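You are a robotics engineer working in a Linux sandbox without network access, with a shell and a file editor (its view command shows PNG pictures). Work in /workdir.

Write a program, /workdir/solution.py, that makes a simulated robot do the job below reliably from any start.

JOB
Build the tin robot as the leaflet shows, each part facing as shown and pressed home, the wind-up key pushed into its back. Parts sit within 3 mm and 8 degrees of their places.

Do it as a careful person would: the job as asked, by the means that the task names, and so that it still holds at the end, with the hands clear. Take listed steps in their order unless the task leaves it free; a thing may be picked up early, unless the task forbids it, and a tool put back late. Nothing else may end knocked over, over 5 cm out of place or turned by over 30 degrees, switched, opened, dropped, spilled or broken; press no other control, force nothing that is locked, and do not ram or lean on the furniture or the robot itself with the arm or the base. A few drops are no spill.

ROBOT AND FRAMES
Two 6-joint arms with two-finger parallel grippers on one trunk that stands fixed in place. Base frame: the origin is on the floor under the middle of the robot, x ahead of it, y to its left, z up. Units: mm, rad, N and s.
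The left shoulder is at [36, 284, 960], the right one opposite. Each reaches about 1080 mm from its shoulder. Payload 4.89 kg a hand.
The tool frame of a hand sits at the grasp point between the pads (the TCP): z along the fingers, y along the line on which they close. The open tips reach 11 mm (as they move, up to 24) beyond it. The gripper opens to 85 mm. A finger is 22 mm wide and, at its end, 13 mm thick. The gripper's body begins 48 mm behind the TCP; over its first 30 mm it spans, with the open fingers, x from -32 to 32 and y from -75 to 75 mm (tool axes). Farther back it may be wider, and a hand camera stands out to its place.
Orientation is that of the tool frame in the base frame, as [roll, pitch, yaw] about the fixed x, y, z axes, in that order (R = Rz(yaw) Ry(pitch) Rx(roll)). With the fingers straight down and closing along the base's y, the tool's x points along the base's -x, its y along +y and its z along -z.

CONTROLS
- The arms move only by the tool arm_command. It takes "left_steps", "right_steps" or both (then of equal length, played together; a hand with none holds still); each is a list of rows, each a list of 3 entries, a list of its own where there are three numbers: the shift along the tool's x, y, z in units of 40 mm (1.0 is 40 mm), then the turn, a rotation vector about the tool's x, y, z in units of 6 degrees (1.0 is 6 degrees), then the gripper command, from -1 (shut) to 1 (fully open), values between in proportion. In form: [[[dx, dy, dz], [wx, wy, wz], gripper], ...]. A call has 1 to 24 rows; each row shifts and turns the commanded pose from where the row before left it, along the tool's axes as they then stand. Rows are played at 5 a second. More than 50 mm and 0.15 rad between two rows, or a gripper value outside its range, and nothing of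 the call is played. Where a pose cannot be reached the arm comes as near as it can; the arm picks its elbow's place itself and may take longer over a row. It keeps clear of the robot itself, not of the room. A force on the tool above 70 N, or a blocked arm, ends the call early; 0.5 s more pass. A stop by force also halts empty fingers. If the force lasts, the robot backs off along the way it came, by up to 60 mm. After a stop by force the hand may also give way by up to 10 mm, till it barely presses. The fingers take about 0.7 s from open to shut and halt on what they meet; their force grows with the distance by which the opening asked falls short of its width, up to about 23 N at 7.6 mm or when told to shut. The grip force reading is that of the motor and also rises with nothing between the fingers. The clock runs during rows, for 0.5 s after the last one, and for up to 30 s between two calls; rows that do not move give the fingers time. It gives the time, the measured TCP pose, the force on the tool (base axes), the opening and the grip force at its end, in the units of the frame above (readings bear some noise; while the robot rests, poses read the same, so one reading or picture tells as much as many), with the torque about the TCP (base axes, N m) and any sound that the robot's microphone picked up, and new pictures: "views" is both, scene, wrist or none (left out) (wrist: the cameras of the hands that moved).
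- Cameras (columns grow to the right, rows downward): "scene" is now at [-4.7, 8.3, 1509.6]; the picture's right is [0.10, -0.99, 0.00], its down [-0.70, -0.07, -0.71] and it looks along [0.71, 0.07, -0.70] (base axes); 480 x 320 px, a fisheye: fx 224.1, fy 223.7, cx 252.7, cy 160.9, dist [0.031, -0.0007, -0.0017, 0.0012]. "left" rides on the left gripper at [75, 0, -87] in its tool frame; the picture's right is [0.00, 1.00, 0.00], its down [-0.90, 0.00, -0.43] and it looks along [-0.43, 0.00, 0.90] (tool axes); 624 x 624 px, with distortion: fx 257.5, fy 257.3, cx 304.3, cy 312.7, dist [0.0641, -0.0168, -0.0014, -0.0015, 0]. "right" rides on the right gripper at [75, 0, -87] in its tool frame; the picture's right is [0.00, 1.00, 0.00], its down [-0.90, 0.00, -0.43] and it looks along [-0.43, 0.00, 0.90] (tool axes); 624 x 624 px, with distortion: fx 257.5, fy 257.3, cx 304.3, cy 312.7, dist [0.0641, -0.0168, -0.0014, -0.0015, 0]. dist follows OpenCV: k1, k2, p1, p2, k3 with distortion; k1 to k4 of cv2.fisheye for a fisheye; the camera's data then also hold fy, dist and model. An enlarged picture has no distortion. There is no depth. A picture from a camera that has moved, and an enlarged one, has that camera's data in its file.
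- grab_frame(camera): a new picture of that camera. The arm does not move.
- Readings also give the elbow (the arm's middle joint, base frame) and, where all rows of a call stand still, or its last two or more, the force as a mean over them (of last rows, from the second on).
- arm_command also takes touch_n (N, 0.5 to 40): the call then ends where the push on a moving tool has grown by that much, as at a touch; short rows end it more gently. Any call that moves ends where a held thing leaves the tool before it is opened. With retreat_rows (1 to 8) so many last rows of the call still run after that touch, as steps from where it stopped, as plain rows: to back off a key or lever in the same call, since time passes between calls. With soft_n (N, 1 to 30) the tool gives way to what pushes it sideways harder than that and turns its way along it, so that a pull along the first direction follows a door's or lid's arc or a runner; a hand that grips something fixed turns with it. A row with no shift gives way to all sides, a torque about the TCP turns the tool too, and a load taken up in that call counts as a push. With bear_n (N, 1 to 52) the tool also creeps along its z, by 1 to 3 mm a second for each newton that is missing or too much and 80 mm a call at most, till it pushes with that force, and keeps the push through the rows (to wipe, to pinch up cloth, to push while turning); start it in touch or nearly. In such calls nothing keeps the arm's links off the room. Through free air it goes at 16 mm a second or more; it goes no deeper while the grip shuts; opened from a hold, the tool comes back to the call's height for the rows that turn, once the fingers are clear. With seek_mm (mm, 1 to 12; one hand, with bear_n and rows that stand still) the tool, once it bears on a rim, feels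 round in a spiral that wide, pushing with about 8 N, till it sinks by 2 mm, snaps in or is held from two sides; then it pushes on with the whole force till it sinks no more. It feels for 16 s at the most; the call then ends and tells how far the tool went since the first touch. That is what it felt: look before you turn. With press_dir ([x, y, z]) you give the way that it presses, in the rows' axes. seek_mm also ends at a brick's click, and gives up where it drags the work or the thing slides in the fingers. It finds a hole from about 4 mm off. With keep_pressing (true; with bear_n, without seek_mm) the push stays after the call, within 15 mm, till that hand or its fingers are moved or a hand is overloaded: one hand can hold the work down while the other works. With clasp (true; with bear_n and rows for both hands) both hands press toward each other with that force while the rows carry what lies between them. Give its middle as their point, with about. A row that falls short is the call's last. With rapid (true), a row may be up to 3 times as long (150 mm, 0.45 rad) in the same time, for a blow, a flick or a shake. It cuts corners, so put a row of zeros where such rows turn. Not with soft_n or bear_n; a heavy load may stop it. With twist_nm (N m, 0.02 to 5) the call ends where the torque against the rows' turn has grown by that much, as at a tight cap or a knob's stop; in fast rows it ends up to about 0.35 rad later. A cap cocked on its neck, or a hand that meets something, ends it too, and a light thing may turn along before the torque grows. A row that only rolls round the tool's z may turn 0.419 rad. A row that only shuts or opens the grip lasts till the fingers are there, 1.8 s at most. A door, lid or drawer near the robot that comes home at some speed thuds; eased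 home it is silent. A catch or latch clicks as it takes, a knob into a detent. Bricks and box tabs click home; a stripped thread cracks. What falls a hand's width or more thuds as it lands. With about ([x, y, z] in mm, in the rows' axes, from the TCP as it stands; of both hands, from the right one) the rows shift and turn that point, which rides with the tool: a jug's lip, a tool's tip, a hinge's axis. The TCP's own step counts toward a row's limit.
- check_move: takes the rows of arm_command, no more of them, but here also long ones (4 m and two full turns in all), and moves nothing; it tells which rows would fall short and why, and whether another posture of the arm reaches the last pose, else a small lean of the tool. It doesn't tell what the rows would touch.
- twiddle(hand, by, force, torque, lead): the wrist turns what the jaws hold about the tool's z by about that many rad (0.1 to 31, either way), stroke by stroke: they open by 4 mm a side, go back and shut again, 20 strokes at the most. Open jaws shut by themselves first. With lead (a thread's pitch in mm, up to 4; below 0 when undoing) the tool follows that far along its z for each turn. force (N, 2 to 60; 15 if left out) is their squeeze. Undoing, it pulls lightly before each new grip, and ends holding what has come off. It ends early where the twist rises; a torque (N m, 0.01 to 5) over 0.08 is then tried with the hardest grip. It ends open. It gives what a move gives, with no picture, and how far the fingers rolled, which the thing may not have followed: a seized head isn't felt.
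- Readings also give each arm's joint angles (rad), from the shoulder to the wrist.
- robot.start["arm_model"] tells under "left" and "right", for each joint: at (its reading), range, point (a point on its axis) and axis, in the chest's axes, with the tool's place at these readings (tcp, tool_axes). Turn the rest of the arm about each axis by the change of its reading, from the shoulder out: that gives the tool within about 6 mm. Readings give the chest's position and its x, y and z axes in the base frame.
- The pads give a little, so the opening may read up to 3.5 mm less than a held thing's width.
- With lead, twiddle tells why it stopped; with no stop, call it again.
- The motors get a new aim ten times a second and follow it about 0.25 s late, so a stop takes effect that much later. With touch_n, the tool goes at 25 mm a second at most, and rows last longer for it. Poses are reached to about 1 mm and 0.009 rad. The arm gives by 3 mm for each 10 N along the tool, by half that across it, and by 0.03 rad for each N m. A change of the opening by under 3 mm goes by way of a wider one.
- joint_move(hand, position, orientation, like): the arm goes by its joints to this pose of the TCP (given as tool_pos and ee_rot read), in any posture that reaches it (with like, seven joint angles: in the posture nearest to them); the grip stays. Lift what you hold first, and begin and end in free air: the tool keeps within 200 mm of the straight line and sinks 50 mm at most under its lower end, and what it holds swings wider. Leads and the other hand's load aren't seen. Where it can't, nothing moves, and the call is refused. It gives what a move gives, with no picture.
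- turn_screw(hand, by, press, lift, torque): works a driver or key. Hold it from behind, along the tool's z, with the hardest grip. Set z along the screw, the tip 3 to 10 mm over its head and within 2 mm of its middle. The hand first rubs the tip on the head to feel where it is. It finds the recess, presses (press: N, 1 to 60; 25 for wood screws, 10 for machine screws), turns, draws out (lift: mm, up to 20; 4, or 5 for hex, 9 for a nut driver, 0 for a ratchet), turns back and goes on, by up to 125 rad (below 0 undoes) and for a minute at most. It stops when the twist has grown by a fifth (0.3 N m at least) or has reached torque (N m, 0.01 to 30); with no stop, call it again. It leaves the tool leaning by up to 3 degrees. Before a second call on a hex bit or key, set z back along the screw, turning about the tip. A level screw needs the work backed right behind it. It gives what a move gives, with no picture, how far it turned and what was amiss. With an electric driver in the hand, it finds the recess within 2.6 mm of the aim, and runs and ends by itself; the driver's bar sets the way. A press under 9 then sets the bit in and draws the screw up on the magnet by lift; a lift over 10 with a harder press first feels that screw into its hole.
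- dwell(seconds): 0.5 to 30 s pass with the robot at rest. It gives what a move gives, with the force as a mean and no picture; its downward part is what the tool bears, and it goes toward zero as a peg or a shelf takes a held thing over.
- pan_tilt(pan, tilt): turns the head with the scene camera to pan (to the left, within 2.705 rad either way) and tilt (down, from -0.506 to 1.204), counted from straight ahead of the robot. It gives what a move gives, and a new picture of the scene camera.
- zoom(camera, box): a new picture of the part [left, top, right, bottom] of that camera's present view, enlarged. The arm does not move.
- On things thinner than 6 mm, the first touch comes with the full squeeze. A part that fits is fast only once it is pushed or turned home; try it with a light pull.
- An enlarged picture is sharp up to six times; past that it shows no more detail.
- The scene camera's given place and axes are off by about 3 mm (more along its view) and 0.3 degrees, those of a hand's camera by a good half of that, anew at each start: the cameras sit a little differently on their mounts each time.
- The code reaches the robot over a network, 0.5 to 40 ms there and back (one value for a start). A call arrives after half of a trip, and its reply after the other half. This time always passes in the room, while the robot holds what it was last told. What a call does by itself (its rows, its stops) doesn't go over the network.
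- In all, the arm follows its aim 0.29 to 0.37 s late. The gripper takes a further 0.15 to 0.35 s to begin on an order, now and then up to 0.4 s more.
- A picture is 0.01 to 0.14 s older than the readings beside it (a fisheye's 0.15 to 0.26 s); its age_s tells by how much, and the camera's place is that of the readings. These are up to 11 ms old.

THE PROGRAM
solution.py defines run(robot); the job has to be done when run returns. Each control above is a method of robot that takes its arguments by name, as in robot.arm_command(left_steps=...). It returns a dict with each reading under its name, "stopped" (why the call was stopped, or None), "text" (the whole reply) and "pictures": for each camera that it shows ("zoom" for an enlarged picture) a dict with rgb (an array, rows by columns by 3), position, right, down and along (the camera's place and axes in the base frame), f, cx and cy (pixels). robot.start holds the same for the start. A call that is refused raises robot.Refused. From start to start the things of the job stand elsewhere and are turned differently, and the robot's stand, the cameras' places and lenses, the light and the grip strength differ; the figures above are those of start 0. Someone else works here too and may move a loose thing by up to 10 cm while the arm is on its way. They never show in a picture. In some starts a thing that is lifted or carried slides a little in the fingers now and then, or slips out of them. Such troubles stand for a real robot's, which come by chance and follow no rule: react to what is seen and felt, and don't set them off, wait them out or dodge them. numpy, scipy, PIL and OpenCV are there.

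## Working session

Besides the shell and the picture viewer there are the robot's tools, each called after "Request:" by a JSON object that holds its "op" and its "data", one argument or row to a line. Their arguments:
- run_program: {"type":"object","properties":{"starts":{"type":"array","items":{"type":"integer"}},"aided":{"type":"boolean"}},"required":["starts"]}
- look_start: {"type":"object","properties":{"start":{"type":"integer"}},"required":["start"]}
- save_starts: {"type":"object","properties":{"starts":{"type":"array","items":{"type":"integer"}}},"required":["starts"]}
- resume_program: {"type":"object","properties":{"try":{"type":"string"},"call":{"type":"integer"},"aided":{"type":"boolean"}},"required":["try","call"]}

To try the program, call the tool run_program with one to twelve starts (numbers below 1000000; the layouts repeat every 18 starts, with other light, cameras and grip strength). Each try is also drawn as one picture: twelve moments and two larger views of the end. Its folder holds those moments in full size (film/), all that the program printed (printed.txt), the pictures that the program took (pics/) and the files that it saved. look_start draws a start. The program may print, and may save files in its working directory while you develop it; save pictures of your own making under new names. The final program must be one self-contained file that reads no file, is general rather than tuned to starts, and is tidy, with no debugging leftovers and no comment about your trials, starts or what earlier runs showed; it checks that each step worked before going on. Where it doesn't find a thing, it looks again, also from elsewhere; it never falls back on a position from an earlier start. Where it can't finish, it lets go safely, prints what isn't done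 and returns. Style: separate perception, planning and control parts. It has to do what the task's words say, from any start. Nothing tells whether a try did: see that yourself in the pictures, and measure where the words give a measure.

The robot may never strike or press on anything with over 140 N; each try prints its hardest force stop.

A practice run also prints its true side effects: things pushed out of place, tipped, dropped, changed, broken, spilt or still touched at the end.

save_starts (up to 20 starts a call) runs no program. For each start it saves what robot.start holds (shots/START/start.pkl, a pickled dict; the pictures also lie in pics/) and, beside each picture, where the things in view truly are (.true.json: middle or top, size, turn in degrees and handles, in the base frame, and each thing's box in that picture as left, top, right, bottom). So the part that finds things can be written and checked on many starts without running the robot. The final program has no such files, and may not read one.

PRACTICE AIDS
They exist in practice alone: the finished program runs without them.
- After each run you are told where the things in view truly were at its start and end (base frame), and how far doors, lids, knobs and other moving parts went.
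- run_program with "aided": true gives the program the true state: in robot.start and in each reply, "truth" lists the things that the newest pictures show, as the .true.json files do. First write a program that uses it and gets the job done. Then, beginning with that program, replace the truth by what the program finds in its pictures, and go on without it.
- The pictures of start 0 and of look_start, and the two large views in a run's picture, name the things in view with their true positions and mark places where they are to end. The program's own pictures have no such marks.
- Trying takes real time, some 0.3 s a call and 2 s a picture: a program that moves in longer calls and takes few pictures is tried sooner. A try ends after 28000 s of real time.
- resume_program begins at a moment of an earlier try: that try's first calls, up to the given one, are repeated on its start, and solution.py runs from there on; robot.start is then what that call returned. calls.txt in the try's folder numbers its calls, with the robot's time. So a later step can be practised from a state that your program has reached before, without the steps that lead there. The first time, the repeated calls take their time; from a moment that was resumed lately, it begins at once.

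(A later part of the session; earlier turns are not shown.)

```bash
cd /workdir && ls && wc -l src/*.py && cat build.sh
```

```text
__pycache__
build.sh
dev
pics
runs
shots
solution.py
src
start0
truth.py
  321 src/a_shapes.py
  218 src/b_fit.py
  213 src/c_find.py
  180 src/d_plan.py
  170 src/e_grasp.py
  130 src/f_control.py
  413 src/g_job.py
 1645 total
#!/bin/bash
# build.sh [dev [python lines]]: concatenates src into solution.py, with "dev" also the tracing harness
cd /workdir; cat src/[a-z]_*.py > dev/core.py; cp dev/core.py solution.py
if [ "$1" = dev ]; then cat dev/trace.py >> solution.py; shift; for l in "$@"; do if [ -f "$l" ]; then cat "$l"; else echo "$l"; fi; done >> solution.py; fi
python3 -m py_compile solution.py
```

```bash
cd /workdir && cat src/g_job.py
```

```text
# ---------------------------------------------------------------------- job

TILES = ((675, 410), (950, 410), (950, 140), (675, 140))
CAMERA_SLACK = (2.0, 2.0, 3.0, 0.006, 0.006, 0.006, 0.003)
CAMERA_DRIFT = (0.3, 0.3, 0.3, 0.002, 0.002, 0.002, 1e-4)
TOY_SLACK = (2, 2, 0.2, 2e-3, 2e-3, 0.04)
HELD_SLACK = (0.7, 0.5, 0.8, 0.008, 0.015, 0.015)
SLID_SLACK = (3, 0.5, 4, 0.01, 0.12, 0.02)
SEATED_SLACK = (0.4, 0.4, 0.4, 0.03, 0.03, 0.04)
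CONFIRMED = 0.36
HOVER = 14.0


def table_slack(thing, distance, angle):
    return distance, distance, 0.01, 1e-4, 1e-4, 1e-4 if thing.kind in ROUND else angle


def overlook(point):
    """A tool pose from which the camera sees the table far around a point."""
    eye = (viewpoint(np.asarray(point, float), 0, np.radians(70), 400) @ CAMERA_IN_TOOL)[:3, 3]
    tool = tool_at((0, 0, 0), 0, np.radians(20))
    return shift(*eye - apply(tool, CAMERA_IN_TOOL[:3, 3])) @ tool


class Builder:
    """Carries out the job, checking each step."""

    def __init__(self, robot):
        self.body = Body(robot)
        self.hands = self.body.hands
        self.world = None

    # Getting about

    def route(self, hand, start, goal):
        bulk = hand.other.bulk
        obstacles = Boxes.join([self.world.obstacles(), OVER_PARTS, bulk])
        if (clearance(hand.name, goal, hand.carried, bulk) or 0) > 8:
            return find_route(hand.name, start, goal, hand.carried, obstacles, 16) or \
                find_route(hand.name, start, goal, hand.carried, obstacles, 10)
        return None

    def go(self, hand, goal, lift=False, make_way=True):
        """Travel to a pose above the loose parts, if asked after rising straight up."""
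        rise = between(hand.tool, LIFT @ hand.tool, 28) if lift else []
        start = LIFT @ hand.tool if lift else hand.tool
        path = self.route(hand, start, goal)
        if path is None and make_way:
            self.park(hand.other)
            path = self.route(hand, start, goal)
        if path is None:
            raise Trouble(f'the {hand.name} hand has no free way')
        stopped = hand.play(rise + rise[-1:] + path + [goal] * 2)
        if stopped:
            raise Trouble(f'the {hand.name} hand was stopped: {stopped}')

    def park(self, hand):
        goal = tool_at((600, hand.sign * 400, 1020))
        if np.abs(goal - hand.tool)[:3, 3].max() > 20:
            self.go(hand, goal, make_way=False)

    def can_stand(self, hand, tool):
        """Whether a hand has room at a pose, the other hand aside."""
        obstacles = Boxes.join([self.world.obstacles(), OVER_PARTS])
        return strain(hand.name, tool) is not None and clearance(hand.name, tool, hand.carried, obstacles) > 20

    # Looking

    def wide_views(self):
        """Pictures of the whole table, taken with both hands."""
        views = []
        for x, y in TILES:
            points = {name: (x, hand.sign * y, TABLE_Z) for name, hand in self.hands.items()}
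            self.body.together({name: overlook(point) for name, point in points.items()})
            views += [self.hands[name].look(point, 205) for name, point in points.items()]
        return views

    def survey(self):
        """Find the parts, correct both cameras on them, and tell fronts from backs."""
        views = self.wide_views()
        room = Room(views)
        self.world = World(room, list(find_parts(views, PARTS, room.holds)))
        self.calibrate(views, 4.0)
        for hand in self.hands.values():
            views += self.circle(hand)
        self.calibrate(views, 4.0)
        for thing in self.world.loose:
            self.tell_front(thing)

    def calibrate(self, views, reach):
        groups = [Group([thing], table_slack(thing, 5, 0.1)) for thing in self.world.loose]
        fit(groups, views, camera_slack=CAMERA_SLACK, reach=reach, gap=2.0)
        for view in views:
            self.hands[view.camera].error = view.error

    def circle(self, hand):
        """Close pictures of one large part from several sides."""
        def stands(thing):
            poses = [viewpoint(thing.middle, yaw, elevation, distance) for yaw, elevation, distance in
                     ((np.pi / 2, 0.95, 190), (0, 0.7, 200), (-np.pi / 2, 0.95, 190), (np.pi, 1.15, 250))]
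            return sorted((pose for pose in poses if self.can_stand(hand, pose)), key=lambda p: solve_arm(hand.name, p)[0][5])

        large = [thing for thing in self.world.loose if thing.kind not in ROUND]
        target = max(large, key=lambda thing: len(stands(thing)) + thing.shape.radius / 50 + hand.sign * thing.middle[1] / 400)
        views = []
        for pose in stands(target):
            self.go(hand, pose)
            views.append(hand.look(target.middle, 100))
        return views

    def tell_front(self, thing):
        """Look squarely at the front or back of a part that is nearly alike on both."""
        if thing.kind not in ('hip', 'chest', 'head'):
            return
        hands = sorted(self.hands.values(), key=lambda hand: -hand.sign * thing.middle[1])
        for aside, elevation, side, hand in itertools.product((0.2, -0.2, 0.8, -0.8, 1.1, -1.1), (0.7, 0.95), SIDES, hands):
            pose = viewpoint(thing.middle, yaw_of(thing.pose) - side * np.pi / 2 + aside, elevation, 220)
            if self.can_stand(hand, pose):
                self.go(hand, pose)
                view = hand.look(thing.middle, 2 * thing.shape.radius)
                polish(thing, [view], [t for t in self.world.things if t is not thing])
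                return

    def sight(self, hand, thing, distance=2.0, angle=0.05):
        """Measure a part on the table from close by; returns whether it is there."""
        view, before = hand.look(thing.middle, thing.shape.radius + 18), thing.pose
        group = Group([thing], table_slack(thing, distance, angle))
        seek(group, [view], self.world.things, 600)
        fit([group], [view], self.world.things, reach=0.5)
        if group.share < CONFIRMED:
            thing.pose = before
        return group.share >= CONFIRMED

    def watch(self, hand, step):
        """Stand a free hand where its camera sees a step's seat from the side."""
        seat = self.world.toy[0].pose @ withdrawn(step, step.depth)
        ring = apply(seat, lathe([(12, 4)], sides=8))
        options = []
        for rank, (azimuth, elevation) in enumerate(itertools.product(
                (100, 85, 70) if step.kind == 'key' else (45, 60, 30, 75), (20, 32))):
            pose = viewpoint(seat[:3, 3], -hand.sign * np.radians(azimuth), np.radians(elevation), 290)
            eye = (pose @ CAMERA_IN_TOOL)[:3, 3]
            if self.can_stand(hand, pose):
                hidden = sum(t.shape.hides(apply(inv(t.pose), ring), apply(inv(t.pose), eye)).sum() for t in self.world.loose)
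                options.append((rank + 2 * hidden, pose))
        for _, pose in sorted(options, key=lambda option: option[0]):
            if np.abs(pose - hand.tool)[:3, 3].max() < 15:
                return
            if self.route(hand, hand.tool, pose):
                self.go(hand, pose, make_way=False)
                return

    def level_toy(self, point):
        """Stand the believed toy squarely on the table, keeping a point (in its frame) where it is."""
        feet = self.world.toy[0].pose
        level = on_table(*apply(feet, point)[:2], yaw_of(feet)) @ shift(-point[0], -point[1])
        for thing in self.world.toy:
            thing.pose = level @ inv(feet) @ thing.pose

    def look_around(self):
        """Find everything anew."""
        world = self.world
        for hand in self.hands.values():
            self.go(hand, overlook((TILES[0][0], hand.sign * TILES[0][1], TABLE_Z)))
        views = self.wide_views()
        if world.toy:
            toy = Group(world.toy, (6, 6, 0.01, 1e-4, 1e-4, 0.1))
            seek(toy, views, world.things)
            fit([toy], views, world.things, reach=0.9, gap=2.0)
        world.loose = [thing for thing in world.loose if polish(thing, views, [t for t in world.things if t is not thing]) > 0.55]
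        missing = collections.Counter(PARTS) - collections.Counter(thing.kind for thing in world.things)
        found = find_parts(views, missing.elements(), world.room.holds, world.things)
        world.loose += found
        for thing in found:
            self.tell_front(thing)

    # Handling

    def take(self, thing, grasp):
        """Close a hand on a part that stands on the table."""
        hand = self.hands[grasp.hand]
        thing.pose, hand.asked = grasp.pose, grasp.opening
        self.go(hand, LIFT @ thing.pose @ grasp.grip)
        if not self.sight(hand, thing):
            raise Trouble(f'the {thing.kind} is not where it was')
        tool = thing.pose @ grasp.grip
        if hand.glide((shift(z=LIFT[2, 3] - 8) @ tool, 12), (tool, 5), touch_n=6):
            hand.glide((LIFT @ tool, 20))
            raise Trouble(f'something is in the way of the {thing.kind}')
        hand.settle(tool, 0.8)
        hand.fingers(0)
        if not -3.5 < hand.width - grasp.width < 2.5:
            hand.fingers(grasp.opening)
            hand.glide((LIFT @ tool, 20))
            raise Trouble(f'the fingers did not find the {thing.kind}')
        missed = (inv(hand.tool) @ tool)[:3, 3]
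        hand.load, hand.grasp, hand.hold = thing, grasp, shift(missed[0], 0, missed[2]) @ inv(grasp.grip)
        self.world.loose.remove(thing)
        return hand

    def let_go(self, hand, opening, rise):
        """Open the fingers and rise clear; returns the part."""
        thing, hand.load = hand.load, None
        thing.pose = hand.tool @ hand.hold
        hand.fingers(opening)
        hand.glide((shift(z=rise) @ hand.tool, 20))
        return thing

    def put_down(self, hand, pose, lift=True):
        """Set the load on the table at a pose."""
        tool = pose @ inv(hand.hold)
        self.go(hand, LIFT @ tool, lift)
        hand.glide((shift(z=LIFT[2, 3] - 8) @ tool, 12), (shift(z=6) @ tool, 5), (shift(z=-5) @ tool, 2), touch_n=3)
        if hand.tool[2, 3] > tool[2, 3] + 12:
            hand.glide((LIFT @ tool, 20))
            raise Trouble('something stands on the place')
        thing = self.let_go(hand, hand.grasp.opening, LIFT[2, 3])
        thing.pose = on_table(*thing.pose[:2, 3], yaw_of(thing.pose))
        self.world.loose.append(thing)
        if not self.sight(hand, thing):
            raise Trouble(f'the {thing.kind} is not where it was set down')

    def move(self, thing, places):
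        plan = self.world.plan_move(thing, places)
        if not plan:
            raise Trouble(f'no way to move the {thing.kind}')
        self.put_down(self.take(thing, plan[0]), plan[1])

    # Building

    def lay_foundation(self):
        """Clear a site and stand the foot unit on it, facing the robot."""
        world = self.world
        world.choose_site()
        for thing in world.in_the_way():
            self.move(thing, world.free_places(thing))
        feet = self.loose('feet')[0]
        self.move(feet, iter([world.site]))
        world.loose.remove(feet)
        world.toy.append(feet)

    def loose(self, kind):
        parts = [thing for thing in self.world.loose if thing.kind == kind]
        if not parts:
            raise Trouble(f'the {kind} is not to be seen')
        return parts

    def fetch(self, step):
        """Take a part for a step, first moving it to a better place if need be."""
        for _ in range(3):
            parts = self.loose(step.kind)
            options = [(cost, thing, grasp) for thing in parts for cost, grasp in self.world.fitting_grasps(thing, step)]
            if options:
                _, thing, grasp = min(options, key=lambda option: option[0])
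                self.watch(self.hands[grasp.hand].other, step)
                return self.take(thing, grasp)
            self.move(parts[0], self.world.free_places(parts[0]))
        raise Trouble(f'the {step.kind} cannot be gripped for fitting')

    def aim(self, hand, step, distance):
        """The tool pose that holds the load so far short of its seat; a panel keeps off the chest till it is low."""
        off = shift(y=-4) if step.kind == 'panel' and distance > step.depth + 8 else np.eye(4)
        return self.world.toy[0].pose @ off @ withdrawn(step, distance) @ inv(hand.hold)

    def short_of(self, step, pose):
        """How far a part at this pose is short of its seat."""
        return ((inv(self.world.toy[0].pose) @ pose)[:3, 3] - step.seat[:3, 3]) @ step.side

    def present(self, hand, step):
        """Bring the load to just before its seat."""
        obstacles = Boxes.join([boxes_of(self.world.toy), OVER_PARTS])
        distance = step.depth + HOVER
        while step.kind != 'key' and hand.carried.at(self.aim(hand, step, distance)).gap(obstacles) < 13.5:
            distance += 4
        self.go(hand, self.aim(hand, step, distance), lift=True)
        if distance > step.depth + HOVER:
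            hand.glide((self.aim(hand, step, distance - 4), 12), (self.aim(hand, step, step.depth + HOVER), 5), touch_n=4)
        self.watch(hand.other, step)

    def line_up(self, hand, step):
        """Measure the toy and the load with both cameras."""
        load = hand.load
        load.pose = hand.tool @ hand.hold
        self.level_toy(step.seat[:3, 3])
        point = (apply(self.world.toy[0].pose, withdrawn(step, step.depth - 10)[:3, 3]) + load.middle) / 2
        views = [each.look(point, max(60, norm(load.middle - point) + load.shape.radius + 8)) for each in (hand, hand.other)]
        blockers = self.world.things + [load]
        toy, part = Group(self.world.toy, TOY_SLACK), Group([load], HELD_SLACK, hand.tool)
        seek(toy, views, blockers, 600)
        seek(part, views, blockers, 600)
        fit([toy, part], views, blockers, CAMERA_DRIFT, reach=0.9)
        slid = Group([Thing(load.kind, load.pose)], SLID_SLACK, hand.tool @ shift(z=fingertip(hand.width) - 8))
        seek(slid, views, self.world.things)
        fit([slid], views, self.world.things, reach=0.9)
        if slid.share > part.share + 0.05:
            part, load.pose = slid, slid.things[0].pose
        if toy.share < CONFIRMED - 0.05 or part.share < CONFIRMED:
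            raise Trouble('the toy or the held part is not as expected')
        hand.hold = inv(hand.tool) @ load.pose

    def insert(self, hand, step):
        """Line the load up and ease it in, nudging it past a rim; returns whether it is nearly home."""
        def short():
            return self.short_of(step, hand.tool @ hand.hold)

        self.line_up(hand, step)
        hand.settle(self.aim(hand, step, step.depth + 3))
        if step.kind == 'key':
            hand.glide((self.aim(hand, step, step.depth - 17), 2), touch_n=3)
            self.line_up(hand, step)
            if short() > step.depth - 14:
                return False
        for _ in range(3):
            legs = [(self.aim(hand, step, distance), pace) for distance, pace in
                    ((step.depth - 3, 1.5), (2.5, 4), (-0.7, 1.5)) if distance < short() - 0.5]
            hand.glide(*legs, touch_n=3)
            before = short()
            if before > 4 and step.kind != 'key':
                hand.bear(6)
            if short() < 4 or short() > before - 2:
                break
        return short() < 4

    def back_out(self, hand, step):
        """Draw the load straight back to before its seat."""
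        way = self.world.toy[0].pose[:3, :3] @ step.side * (step.depth + HOVER - self.short_of(step, hand.tool @ hand.hold))
        if norm(way) > 2:
            hand.glide((shift(*way) @ hand.tool, 6))

    def inspect(self, thing, step, hands):
        """Whether a part of the toy is seen at its seat."""
        toy = self.world.toy
        thing.pose = toy[0].pose @ step.seat
        views = [hand.look(thing.middle, max(60, thing.shape.radius + 20)) for hand in hands]
        whole = Group(toy, TOY_SLACK)
        seek(whole, views, self.world.things, 600)
        fit([whole], views, self.world.things, reach=0.9, gap=1.5)
        copy, others = Thing(thing.kind, thing.pose), [t for t in self.world.things if t is not thing]
        part = Group([copy], np.add(SEATED_SLACK, (*np.multiply(step.side, 2.5), 0, 0, 0)), shift(*thing.middle) @ turn(z=yaw_of(toy[0].pose)))
        seek(part, views, others, 900)
        fit([part], views, others, reach=0.9)
        return part.share >= CONFIRMED and norm(copy.middle - thing.middle) < 2.0

    def fit_part(self, step):
        hand = self.fetch(step)
        self.present(hand, step)
        self.body.sounds.clear()
        for _ in range(3):
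            try:
                if self.insert(hand, step):
                    break
            except Trouble:
                self.back_out(hand, step)
                raise
            self.back_out(hand, step)
        else:
            raise Trouble(f'the {step.kind} does not go in')
        for force in (6, 9, 12, 15):
            if step.snaps and 'snap' not in self.body.sounds:
                hand.bear(force)
        thing = self.let_go(hand, hand.grasp.width + 12, 50)
        self.world.toy.append(thing)
        self.inspect(thing, step, [hand.other])

    def set_free(self, hand):
        """Get a hand that met trouble up into free air and empty."""
        if hand.load and hand.width < hand.grasp.width - 5:
            hand.load, hand.asked = None, hand.width
        obstacles = Boxes.join([self.world.obstacles(), OVER_PARTS])
        rise = next((z for z in range(0, 150, 10) if hand.carried.at(shift(z=z) @ hand.tool).gap(obstacles) > 12), 0)
        if rise:
            hand.glide((shift(z=rise) @ hand.tool, 12))
        if hand.load:
            hand.load.pose = hand.tool @ hand.hold
            obstacles = self.world.obstacles()
            for place in itertools.islice(self.world.free_places(hand.load), 60):
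                if access(hand.name, place @ inv(hand.hold), hand.grasp.opening, obstacles) > 6:
                    return self.put_down(hand, place, lift=False)

    def advance(self):
        """Do the next thing that the job needs; returns whether more is left."""
        if not self.world:
            self.survey()
        elif not self.world.toy:
            self.lay_foundation()
        elif len(self.world.toy) <= len(STEPS):
            self.fit_part(STEPS[len(self.world.toy) - 1])
        else:
            for hand in self.hands.values():
                self.park(hand)
            return False
        return True

    def build(self):
        troubles, unsure = 0, False
        while troubles < 5:
            try:
                if unsure and self.world:
                    for hand in self.hands.values():
                        self.set_free(hand)
                    self.look_around()
                unsure = False
                if not self.advance():
                    return
            except Trouble as trouble:
                print(f'Trouble: {trouble}.')
                troubles, unsure = troubles + 1, True


def run(robot):
    Builder(robot).build()
```

```bash
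cd /workdir && cat src/a_shapes.py src/b_fit.py
```

```text
"""Build the tin robot of the leaflet with two arms.

Sections: geometry and part shapes, perception, planning, control, and the job.
Lengths are in mm and angles in rad; poses are 4 x 4 matrices. In a part's own
frame z points up from its underside and its front faces -y.
"""
import collections
import functools
import heapq
import itertools
import re

import cv2
import numpy as np
from scipy.ndimage import uniform_filter1d
from scipy.spatial import ConvexHull
from scipy.spatial.transform import Rotation

TABLE_Z = 740.0
HANDS = ('left', 'right')
inv = np.linalg.inv
norm = np.linalg.norm


# ----------------------------------------------------------------- geometry

def shift(x=0.0, y=0.0, z=0.0):
    pose = np.eye(4)
    pose[:3, 3] = x, y, z
    return pose


def turn(x=0.0, y=0.0, z=0.0):
    """The pose that turns by this rotation vector."""
    pose = np.eye(4)
    pose[:3, :3] = cv2.Rodrigues(np.array([x, y, z], float))[0]
    return pose


def apply(pose, points):
    return np.asarray(points, float) @ pose[:3, :3].T + pose[:3, 3]


def rotvec(matrix):
    return Rotation.from_matrix(matrix[:3, :3]).as_rotvec()


def yaw_of(pose):
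    return np.arctan2(pose[1, 0], pose[0, 0])


def wrap(angle, period=2 * np.pi):
    return (angle + period / 2) % period - period / 2


def on_table(x, y, yaw=0.0):
    return shift(x, y, TABLE_Z) @ turn(z=yaw)


def block(x, y, z, radius=0.0):
    """Corner points of a box whose edges may be rounded."""
    levels = 3 if radius >= 2 else 2
    ways = [d for d in itertools.product(range(levels), repeat=3) if max(d) == levels - 1]
    ways = np.array(ways if radius else [(1, 1, 1)], float)
    ways /= norm(ways, axis=1)[:, None]
    low, high = np.array([sorted(x), sorted(y), sorted(z)], float).T
    reach = (high - low) / 2 - radius + radius * ways
    return np.vstack([(low + high) / 2 + np.array(s) * reach for s in itertools.product((-1, 1), repeat=3)])


def lathe(profile, at=(0, 0, 0), axis='z', sides=24):
    """Points of a body of revolution with this (radius, height) profile."""
    angle = np.arange(sides) * 2 * np.pi / sides
    points = np.vstack([np.c_[r * np.cos(angle), r * np.sin(angle), np.full(sides, h)] for r, h in profile])
    return points[:, {'z': [0, 1, 2], 'y': [0, 2, 1], 'x': [2, 0, 1]}[axis]] + at


def pin(radius, foot, top, x=0.0, y=0.0, chamfer=1.0):
    return lathe([(radius, foot), (radius, top - chamfer), (radius - chamfer, top)], (x, y, 0), sides=20)


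def circle(radius, height, at=(0, 0, 0), axis='z', side=1):
    """A mark on a surface: its points and the way that the surface faces."""
    return lathe([(radius, height)], at, axis), side * np.eye(3)['xyz'.index(axis)]


class Shape:
    """A union of coloured convex solids, with circles marked on them."""

    def __init__(self, solids, marks=()):
        self.solids = solids
        self.points = np.vstack([points for _, points in solids])
        self.low, self.high = self.points.min(0), self.points.max(0)
        self.middle = (self.low + self.high) / 2
        self.radius = norm(self.points - self.middle, axis=1).max()
        self.hulls, ends, normals, faces, colours = [], [], [], [], []
        for colour, points in solids:
            hull = ConvexHull(points)
            face, k = np.nonzero(hull.neighbors > np.arange(len(hull.neighbors))[:, None])
            pair = np.stack([hull.equations[face, :3], hull.equations[hull.neighbors[face, k], :3]], 1)
            bent = (pair[:, 0] * pair[:, 1]).sum(1) < 0.9999
            corners = np.c_[hull.simplices[face, (k + 1) % 3], hull.simplices[face, (k + 2) % 3]]
            ends.append(points[corners[bent]])
            normals.append(pair[bent])
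            colours += [colour] * bent.sum()
            centre = points.mean(0)
            planes = np.unique(hull.equations.round(4), axis=0)
            self.hulls.append((colour, centre, norm(points - centre, axis=1).max(), planes))
            faces += [(colour, points[s], e[:3]) for s, e in zip(hull.simplices, hull.equations)]
        for points, normal in marks:
            ends.append(np.stack([points, np.roll(points, 1, 0)], 1))
            normals.append(np.tile(normal, (len(points), 2, 1)))
        self.ends, self.normals = np.vstack(ends), np.vstack(normals)
        self.sharp = (self.normals[:, 0] * self.normals[:, 1]).sum(1) < 0.55
        self.sharp[len(colours):] = True
        self.edge_colour = np.array(colours + ['mark'] * (len(self.ends) - len(colours)))
        self._sample_skin(faces)

    def _sample_skin(self, faces, count=900):
        """Spread points evenly over the faces, each with its normal and colour."""
        colours, corners, normals = (np.array(column) for column in zip(*faces))
        area = np.cumsum(norm(np.cross(corners[:, 1] - corners[:, 0], corners[:, 2] - corners[:, 0]), axis=1))
        face = np.searchsorted(area, (np.arange(count) + 0.5) * area[-1] / count)
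        blend = np.random.default_rng(0).dirichlet((1, 1, 1), count)
        self.skin = np.einsum('nk,nkj->nj', blend, corners[face])
        self.skin_normal, self.skin_colour = normals[face], colours[face]

    def hides(self, points, eye, grow=-0.08, colours=None):
        """Which points this shape, grown by so much, hides from the eye; with colours, by a solid of their own."""
        ray = eye - points
        length = norm(ray, axis=1)
        ray = ray / length[:, None]
        hidden = np.zeros(len(points), bool)

        def passing(centre, radius):
            offset = centre - points
            along = (offset * ray).sum(1)
            return ((offset ** 2).sum(1) - along ** 2 < (radius + 2 * max(grow, 0)) ** 2) & (along > -radius)

        if not passing(self.middle, self.radius).any():
            return hidden
        for colour, centre, radius, planes in self.hulls:
            k = np.nonzero(~hidden & passing(centre, radius) & (colours is None or colours == colour))[0]
            if len(k):
                slope = ray[k] @ planes[:, :3].T
                slope[np.abs(slope) < 1e-9] = 1e-9
                cross = -(points[k] @ planes[:, :3].T + planes[:, 3] - grow) / slope
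                enter = np.where(slope < 0, cross, 0).max(1).clip(0)
                hidden[k] = enter < np.minimum(np.where(slope > 0, cross, 1e9).min(1), length[k])
        return hidden

    def outline(self, eye, gap):
        """Visible edge points so far apart, their directions, and how plain each edge should be."""
        facing = np.einsum('nkj,nj->nk', self.normals, eye - self.ends[:, 0]) > 0
        contour = facing[:, 0] != facing[:, 1]
        edge = np.nonzero(contour | (facing[:, 0] & self.sharp))[0]
        way = self.ends[edge, 1] - self.ends[edge, 0]
        length = norm(way, axis=1)
        total = np.cumsum(length)
        station = np.arange(gap / 2, total[-1], gap)
        k = np.searchsorted(total, station)
        direction = way[k] / length[k, None]
        points = self.ends[edge[k], 1] - direction * (total[k] - station)[:, None]
        seen = ~self.hides(points, eye)
        points, edge = points[seen], edge[k][seen]
        backed = self.hides(points, 2 * points - eye, colours=self.edge_colour[edge])
        weight = np.where(contour[edge] & ~backed, 1.0, np.where(self.sharp[edge], 0.35, 0.0))
        return points[weight > 0], direction[seen][weight > 0], weight[weight > 0]

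    def surface(self, eye):
        """Visible surface points, their colours, and how squarely they face the eye."""
        ray = eye - self.skin
        facing = (ray * self.skin_normal).sum(1) / norm(ray, axis=1)
        k = np.nonzero(facing > 0.2)[0]
        k = k[~self.hides(self.skin[k] + 0.1 * self.skin_normal[k], eye)]
        return self.skin[k], self.skin_colour[k], facing[k]


# -------------------------------------------------------------- part shapes

SIDES = (-1, 1)


def feet_shape():
    solids = []
    for s in SIDES:
        solids += [('red', block((s * 3.3, s * 40.6), (-37.5, 37.5), (0, 15.9), 2)),
                   ('steel', pin(3.95, 15.9, 82, s * 22, 6.2)),
                   ('steel', pin(3.9, 15.9, 22.9, s * 22, -25))]
    return Shape(solids)


def leg_shape():
    solids = [('steel', lathe([(15, 0), (15, 6), (13, 9.5)])),
              ('steel', lathe([(13, 44.5), (15, 48), (15, 53.5), (14.5, 54)]))]
    solids += [('steel', lathe([(13, z - 3.5), (15, z), (13, z + 3.5)])) for z in range(13, 42, 7)]
    return Shape(solids, [circle(5.1, 54)])


def hip_shape():
    solids = [('black', block((-38.9, 38.9), (-26.9, 26.9), (0, 15.8), 1.9)),
              ('yellow', block((-11.1, 11.1), (-30.1, -26), (2, 14.5), 0.8))]
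    for s in SIDES:
        solids += [('black', block((s * 20.8, s * 31.7), (-21.5, 21.5), (14, 24), 1.2)),
                   ('black', block((-23, 23), (s * 15, s * 21.5), (14, 24), 1.2))]
    return Shape(solids)


def motor_shape():
    drum = [(x, s * y, z) for x in (-12.7, 12.7) for s in SIDES for y, z in ((5.2, 44), (3.1, 45.6), (0.1, 46.3))]
    solids = [('brass', block((-19.9, 19.9), (-13.9, 13.9), (0, 44))), ('black', np.array(drum))]
    return Shape(solids, [circle(3.55, s * 13.9, (0, 0, 30.2), 'y', s) for s in SIDES])


def chest_shape():
    solids = [('steel', block((-27.3, 27.3), (-31.5, -25), (10, 12)))]
    for s in SIDES:
        solids += [('green', block((-35, 35), (s * 25, s * 22.3), (0, 62))),
                   ('green', block((s * 35, s * 32.3), (-22.3, 22.3), (0, 62))),
                   ('steel', block((s * 24.6, s * 27.3), (-29, -25), (12, 35.5))),
                   ('steel', block((s * 20.8, s * 27.3), (-31.5, -29), (12, 35.5)))]
    return Shape(solids, [circle(r, 25.4, (0, 0, 30), 'y') for r in (7.1, 4.2)])


def panel_shape():
    solids = [('cream', block((-24, 24), (-3.1, 0), (0, 42))),
              ('cream', block((-20.1, 20.1), (-13.6, -1), (0, 42.1), 1.5))]
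    solids += [('black', lathe([(7, -14.1), (7, -13)], (s * 9.5, 0, 30), 'y')) for s in SIDES]
    solids += [(colour, lathe([(3.15, -14.6), (3.15, -13)], (x, 0, 11), 'y', 12))
               for x, colour in ((-11, 'red'), (0, 'yellow'), (11, 'green'))]
    return Shape(solids)


def key_shape():
    solids = [('brass', lathe([(8, 0), (8, 18)], (0, 0, 7), 'y', 6)),
              ('steel', lathe([(1.9, -34), (2.9, -33), (2.9, 0)], (0, 0, 7), 'y', 16))]
    solids += [('brass', lathe([(9.9, 5), (9.9, 9)], (s * 9.5, 25, 0))) for s in SIDES]
    return Shape(solids, [circle(4.45, 7 + 2 * up, (s * 9.5, 25, 0), side=up) for s in SIDES for up in SIDES])


def yoke_shape():
    arrow = [(x, y, z) for z in (29, 30.2) for x, y in ((0, -24), (-8.2, -16.7), (8.2, -16.7))]
    solids = [('black', block((-38.6, 38.6), (-24.9, 24.9), (22.3, 30), 0.8)),
              ('steel', block((-5.2, 5.2), (-5.2, 5.2), (28, 50.6), 1)),
              ('yellow', block((-11.1, 11.1), (-25.2, -24), (22.9, 29.6))),
              ('yellow', np.array(arrow))]
    for s in SIDES:
        solids += [('black', block((s * 36, s * 39), (-13.8, 13.8), (0, 23))),
                   ('black', block((s * 36, s * 64.1), (-13.8, 13.8), (0, 5), 0.5)),
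                   ('steel', block((s * 48.6, s * 56.2), (-3.8, 3.8), (3, 15), 1))]
    return Shape(solids)


def arm_shape():
    around = np.arange(8) * np.pi / 4
    reach = 11.1 + 2.75 * np.cos(around)
    claw = [np.c_[reach * np.sin(a), reach * np.cos(a) - 54.8, 8.1 + 2.75 * np.sin(around)]
            for a in np.linspace(-2.42, 2.42, 9)]
    solids = [('green', block((-10.9, 10.9), (-13.9, 13.9), (0, 24), 3.8)),
              ('steel', lathe([(7.8, -13.9), (7.8, -43.2)], (0, 0, 8.1), 'y', 16))]
    return Shape(solids + [('red', np.vstack(claw[k:k + 2])) for k in range(8)])


def head_shape():
    solids = [('cream', block((-25.9, 25.9), (-19.8, 19.8), (0, 36), 3.7)), ('steel', pin(4, 36, 42.9))]
    for s in SIDES:
        solids += [('steel', pin(2.55, 36, 42.9, s * 18.6, 0, 0.8)),
                   ('red', lathe([(6.7, s * 25), (6.7, s * 26.7), (6, s * 27.4)], (0, 0, 18.1), 'x')),
                   ('black', lathe([(6.9, -19), (6.9, -20)], (s * 11, 0, 22.5), 'y')),
                   ('yellow', lathe([(3.6, -19), (3.6, -21)], (s * 11, 0, 22.5), 'y', 12))]
    return Shape(solids)


def aerial_shape():
    return Shape([('blue', lathe([(6, 0), (6, 13), (2.7, 16.3)])),
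                  ('steel', lathe([(1.3, 16.3), (1.3, 32)], sides=10)),
                  ('blue', lathe([(1.5, 30.5), (3.55, 32.9), (3.55, 34.9), (1.5, 37.2)], sides=16))])


SHAPES = {
    'feet': feet_shape(), 'leg': leg_shape(), 'hip': hip_shape(), 'motor': motor_shape(),
    'chest': chest_shape(), 'panel': panel_shape(), 'key': key_shape(), 'yoke': yoke_shape(),
    'arm': arm_shape(), 'head': head_shape(), 'aerial': aerial_shape(),
    'lamp': Shape([('yellow', lathe([(8.95, 0), (8.95, 8.6), (7.65, 12), (3.7, 13.6)]))]),
    'beacon': Shape([('orange', lathe([(9.9, 0), (9.9, 10.4), (8.25, 15.3), (4.65, 18.7)]))]),
    'collar': Shape([('red', lathe([(14.05, 0), (14.05, 9)], sides=32))], [circle(8.4, 9), circle(8.4, 0, side=-1)]),
}
ROUND = ('lamp', 'leg', 'collar', 'beacon', 'aerial')


def fingertip(width):
    """How far the fingertips reach beyond the TCP at this opening."""
    return float(np.interp(width, (0, 10, 25, 40, 56, 71, 85), (24, 24.3, 23.7, 22.5, 19.9, 16, 10.7)))


def hand_blocks(width):
    """The hand as boxes (x, y and z ranges) in the tool frame."""
    tip, half = fingertip(width), width / 2
    blocks = [((-32, 32), (-75, 75), (-100, -48)), ((-39, 39), (-39, 39), (-290, -95)),
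              ((-58, 0), (-18, 18), (-124, -82)), ((30, 102), (-17, 17), (-128, -81))]
    for s in SIDES:
        blocks += [((-11, 11), (s * half, s * (half + 13)), (tip - 40, tip)),
                   ((-15, 15), (s * (half + 1), s * min(half + 33, 75)), (tip - 58, tip - 38)),
                   ((-19, 19), (s * 52, s * 76), (-50, -33)),
                   ((-19, 19), (s * min(half, 10), s * (half + 14)), (-50, tip - 45))]
    return blocks


class Thing:
    """A part of some kind at some pose; a trial copy knows the thing that it stands for."""

    def __init__(self, kind, pose, origin=None):
        self.kind, self.pose, self.origin = kind, pose, origin or self

    @property
    def shape(self):
        return SHAPES[self.kind]

    @property
    def middle(self):
        return apply(self.pose, self.shape.middle)


# --------------------------------------------------------------- perception

CAMERA_IN_TOOL = shift(75, 0, -87.5) @ turn(y=-0.4457) @ turn(z=np.pi / 2)


def mounted(error):
    """The pose by which a camera is off, from its shift, turn and focal error."""
    return shift(*error[:3]) @ turn(*error[3:6])


def orientation(normals):
    """Which of 8 orientations each edge has."""
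    return np.round(np.arctan2(normals[:, 1], normals[:, 0]) * 8 / np.pi).astype(int) % 8


class View:
    """An enlarged (pinhole) picture with the camera that took it."""

    def __init__(self, picture, camera, error, hands=()):
        self.rgb, self.camera, self.hands = picture['rgb'], camera, hands
        self.centre = np.array([picture['cx'], picture['cy']], float)
        self.given = shift(*picture['position'])
        axes = np.array([picture['right'], picture['down'], picture['along']]).T
        self.given[:3, :3] = Rotation.from_matrix(axes).as_matrix()
        self.given_focal = picture['f']
        self.smooth = cv2.GaussianBlur(self.rgb.astype(np.float32) / 255, (0, 0), 0.8)
        self.correct(error)

    def correct(self, error):
        self.error = error
        self.pose = self.given @ mounted(error)
        self.eye = self.pose[:3, 3]
        self.focal = self.given_focal * (1 + error[6])

    def local(self, points):
        return (points - self.eye) @ self.pose[:3, :3]

    def project(self, points):
        local = self.local(points)
        return local[..., :2] / local[..., 2:].clip(1) * self.focal + self.centre

    def scale(self, point):
        """Pixels per mm at this point."""
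        return self.focal / max(self.local(point)[2], 1)

    def inside(self, pixels, margin=3):
        return ((pixels >= margin) & (pixels < len(self.rgb) - margin)).all(-1)

    def onto(self, pixels, height=TABLE_Z):
        """Where the rays of these pixels meet a level plane."""
        flat = (np.asarray(pixels, float) - self.centre) / self.focal
        rays = np.concatenate([flat, np.ones_like(flat[..., :1])], -1) @ self.pose[:3, :3].T
        return self.eye + rays * (height - self.eye[2]) / np.minimum(rays[..., 2:], -1e-3)

    def unhidden(self, points, blockers):
        """Which points are in the picture and hidden neither by the fingers nor by a blocker."""
        seen = self.inside(self.project(points))
        covers = [(b.shape, b.pose, -0.08) for b in blockers]
        covers += [(finger_shape(round(width), name == self.camera), tool, 0.8) for name, tool, width in self.hands]
        for shape, pose, grow in covers:
            back = inv(pose)
            if seen.any():
                seen[seen] = ~shape.hides(apply(back, points[seen]), apply(back, self.eye), grow)
        return seen

    def edge_distance(self):
        """For each of 8 orientations, how far (px) each pixel lies from an edge of about that orientation."""
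        slopes = np.stack([cv2.Sobel(self.smooth, cv2.CV_32F, *axis) for axis in ((1, 0), (0, 1))])
        size = np.hypot(*slopes)
        across, down = np.take_along_axis(slopes, size.argmax(2)[None, ..., None], 3)[..., 0]
        faint = 1000 * max(3.2 * np.median(size.max(2)), 0.07)
        edges = cv2.Canny((1000 * across).astype(np.int16), (1000 * down).astype(np.int16), faint, 1.6 * faint, L2gradient=True)
        angle = np.arctan2(down, across)
        alike = [(edges > 0) & (np.abs(wrap(angle - k * np.pi / 8, np.pi)) < 0.4) for k in range(8)]
        return np.stack([cv2.distanceTransform((~mask).astype(np.uint8), cv2.DIST_L2, 3) for mask in alike])

    def normals(self, points, direction):
        """The pixels of edge points, and the edges' normals in the picture."""
        pixels = self.project(points)
        tangent = self.project(points + 0.1 * direction) - pixels
        return pixels, np.c_[-tangent[:, 1], tangent[:, 0]] / (norm(tangent, axis=1)[:, None] + 1e-9)

    def edge_match(self, pixels, normals, tolerance):
        """From 0 to 1: how near these pixels lie to edges with these normals."""
        u, v = np.moveaxis((pixels + 0.5).clip(0, len(self.rgb) - 1).astype(int), -1, 0)
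        return 1 / (1 + (self.edge_distance[orientation(normals), v, u] / max(tolerance, 1.0)) ** 4)

    def edge_profiles(self, pixels, normals, half):
        """Edge strength along each normal, from -half to half pixels."""
        steps = np.arange(-half - 1, half + 2)[:, None]
        sideways = np.c_[-normals[:, 1], normals[:, 0]]
        colour = 0
        for offset in (-2, 0, 2):
            line = ((pixels + offset * sideways)[:, None] + normals[:, None] * steps).astype(np.float32)
            colour = colour + cv2.remap(self.smooth, line, None, cv2.INTER_LINEAR, borderMode=cv2.BORDER_REPLICATE)
        return norm(colour[:, 2:] - colour[:, :-2], axis=2) / 3


@functools.lru_cache(maxsize=None)
def finger_shape(width, own):
    """A hand as it hides things from its own camera or from another one."""
    blocks = hand_blocks(width)
    if own:
        blocks[:4] = [((-20, 20), (-24, 24), (-100, -48))]
    return Shape([('black', block(*b)) for b in blocks])


def visible_edges(things, view, blockers, gap):
    """Edge points of the things in the base frame, their directions and their weights."""
    found = [(np.zeros((0, 3)), np.zeros((0, 3)), np.zeros(0))]
    for thing in things:
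        if not view.inside(view.project(thing.middle), -thing.shape.radius * view.scale(thing.middle)) or \
                view.local(thing.middle)[2] < thing.shape.radius:
            continue
        points, direction, weight = thing.shape.outline(apply(inv(thing.pose), view.eye), gap)
        points = apply(thing.pose, points)
        seen = view.unhidden(points, [t for t in {*things, *blockers} if t is not thing])
        weight = weight * np.where(points[:, 2] < TABLE_Z + 1, 0.3, 1.0)
        found.append((points[seen], direction[seen] @ thing.pose[:3, :3].T, weight[seen]))
    return [np.concatenate(column) for column in zip(*found)]


def edge_offsets(view, points, direction, reach):
    """Pixels, normals, offsets (px) to the picture's edges within reach (px), and their strengths."""
    pixels, normals = view.normals(points, direction)
    half = int(3 * reach) + 2
    profile = view.edge_profiles(pixels, normals, half) ** 2
    peaks = (profile / (profile.max(1, keepdims=True) + 0.03 ** 2)) ** 2
    steps = np.arange(-half, half + 1)
    near = peaks * np.exp(-steps ** 2 / 2 / reach ** 2)
    offset = near @ steps / (near.sum(1) + 1e-9)
    peak = peaks * np.exp(-(steps - offset[:, None]) ** 2 / 2 / max(reach / 2, 1.2) ** 2)
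    offset = peak @ steps / (peak.sum(1) + 1e-9)
    return pixels, normals, offset, near.sum(1) / (near.sum(1) + 0.3)


def edge_equations(view, points, direction, weight, reach_mm):
    """Edge offsets (mm), their weights, and their slopes by a point's shift and by the camera's error."""
    scale = view.scale(points.mean(0))
    reach = max(reach_mm * scale, 1.0)
    pixels, normals, offset, strength = edge_offsets(view, points, direction, reach)
    local = view.local(points)
    slope = np.c_[normals, -(normals * local[:, :2]).sum(1) / local[:, 2]] * view.focal / local[:, 2:] / scale
    by_camera = np.c_[-slope, -np.cross(local, slope), (normals * (pixels - view.centre)).sum(1) / scale]
    weight = weight * strength / (1 + (offset / reach) ** 2)
    return offset / scale, weight, slope @ view.pose[:3, :3].T, by_camera


class Group:
    """Things that a fit moves as one, by about slack (shifts, then turns) along the axes of frame.

    After the fit, share is the part of their visible edges that the pictures confirm.
    """

    def __init__(self, things, slack, frame=None):
        self.things, self.slack = things, slack
        self.frame = shift(*things[0].pose[:3, 3]) if frame is None else frame
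        self.share = self.length = 0.0


def seek(group, views, blockers=(), count=1500):
    """Move a group to the best match within 2.5 times its slack, by ever finer random trials."""
    blockers, frame, slack = {*blockers, *group.things}, group.frame, np.array(group.slack)
    gap = 1.5 if len(group.things) == 1 else 3.0
    edges = [(view, *visible_edges(group.things, view, blockers, gap)) for view in views]
    edges = [(view, points, view.normals(points, way)[1], weight) for view, points, way, weight in edges if len(points) > 5]
    if not edges:
        return
    lever = np.sqrt(np.mean([norm(e[1] - frame[:3, 3], axis=1).mean() ** 2 for e in edges])) + 5
    random = np.random.default_rng(0)
    trials = np.vstack([np.zeros(6), random.normal(size=(2 * count, 6)).clip(-2.5, 2.5) * slack])
    for tolerance in (1.6, 0.9, 0.5, 0.35):
        turns = frame[:3, :3] @ Rotation.from_rotvec(trials[:, 3:]).as_matrix() @ frame[:3, :3].T
        origins = apply(frame, trials[:, :3])[:, None]
        score = sum(view.edge_match(view.project((points - frame[:3, 3]) @ turns.transpose(0, 2, 1) + origins),
                                    normals, tolerance * view.scale(points.mean(0))) @ weight
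                    for view, points, normals, weight in edges) / sum(e[3].sum() for e in edges)
        best = trials[np.argsort(0.004 * np.square(trials / slack).sum(1) - score)[:count // 30]]
        spread = np.minimum(slack / 2, np.repeat((0.6 * tolerance, 0.6 * tolerance / lever), 3))
        trials = np.vstack([best, np.repeat(best, 29, 0) + random.normal(size=(29 * len(best), 6)) * spread])
    for thing in group.things:
        thing.pose = frame @ mounted(best[0]) @ inv(frame) @ thing.pose


def fit(groups, views, blockers=(), camera_slack=(1e-6,) * 7, reach=1.5, gap=1.0):
    """Move the groups, and correct the views' cameras, till the shapes lie on the pictures' edges."""
    cameras = sorted({view.camera for view in views})
    blockers = {*blockers, *(thing for group in groups for thing in group.things)}
    stiffness = 1 / np.square(np.concatenate([g.slack for g in groups] + [camera_slack] * len(cameras)))
    own = np.arange(6 * len(groups)).reshape(-1, 6)
    lens = dict(zip(cameras, own.size + np.arange(7 * len(cameras)).reshape(-1, 7)))
    total = np.zeros(len(stiffness))
    for stage in (r for r in (4.0, 2.5, 1.5, 0.9, 0.5, 0.25) if r <= reach):
        edges = [(k, view, *visible_edges(g.things, view, blockers, gap)) for k, g in enumerate(groups) for view in views]
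        moved = [np.eye(4)] * len(groups)
        for _ in range(3):
            matrix, pull, tally = np.diag(stiffness), -stiffness * total, np.zeros((len(groups), 2))
            for k, view, points, direction, weight in edges:
                if len(points) > 5:
                    points, frame = apply(moved[k], points), groups[k].frame
                    offset, used, slope, by_camera = edge_equations(view, points, direction, weight, stage)
                    rows = np.c_[slope @ frame[:3, :3], np.cross(points - frame[:3, 3], slope) @ frame[:3, :3], by_camera]
                    index, weighted = np.r_[own[k], lens[view.camera]], rows.T * used * gap / (0.5 + stage) ** 2
                    matrix[np.ix_(index, index)] += weighted @ rows
                    pull[index] += weighted @ offset
                    tally[k] += used.sum() * gap, weight.sum() * gap
            step = np.linalg.solve(matrix, pull)
            total += step
            moved = [g.frame @ mounted(step[k]) @ inv(g.frame) @ m for g, k, m in zip(groups, own, moved)]
            for view in views:
                view.correct(view.error + step[lens[view.camera]])
        for group, move, (matched, length) in zip(groups, moved, tally):
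            group.share, group.length = matched / max(length, 8.0), length
            for thing in group.things:
                thing.pose = move @ thing.pose
```

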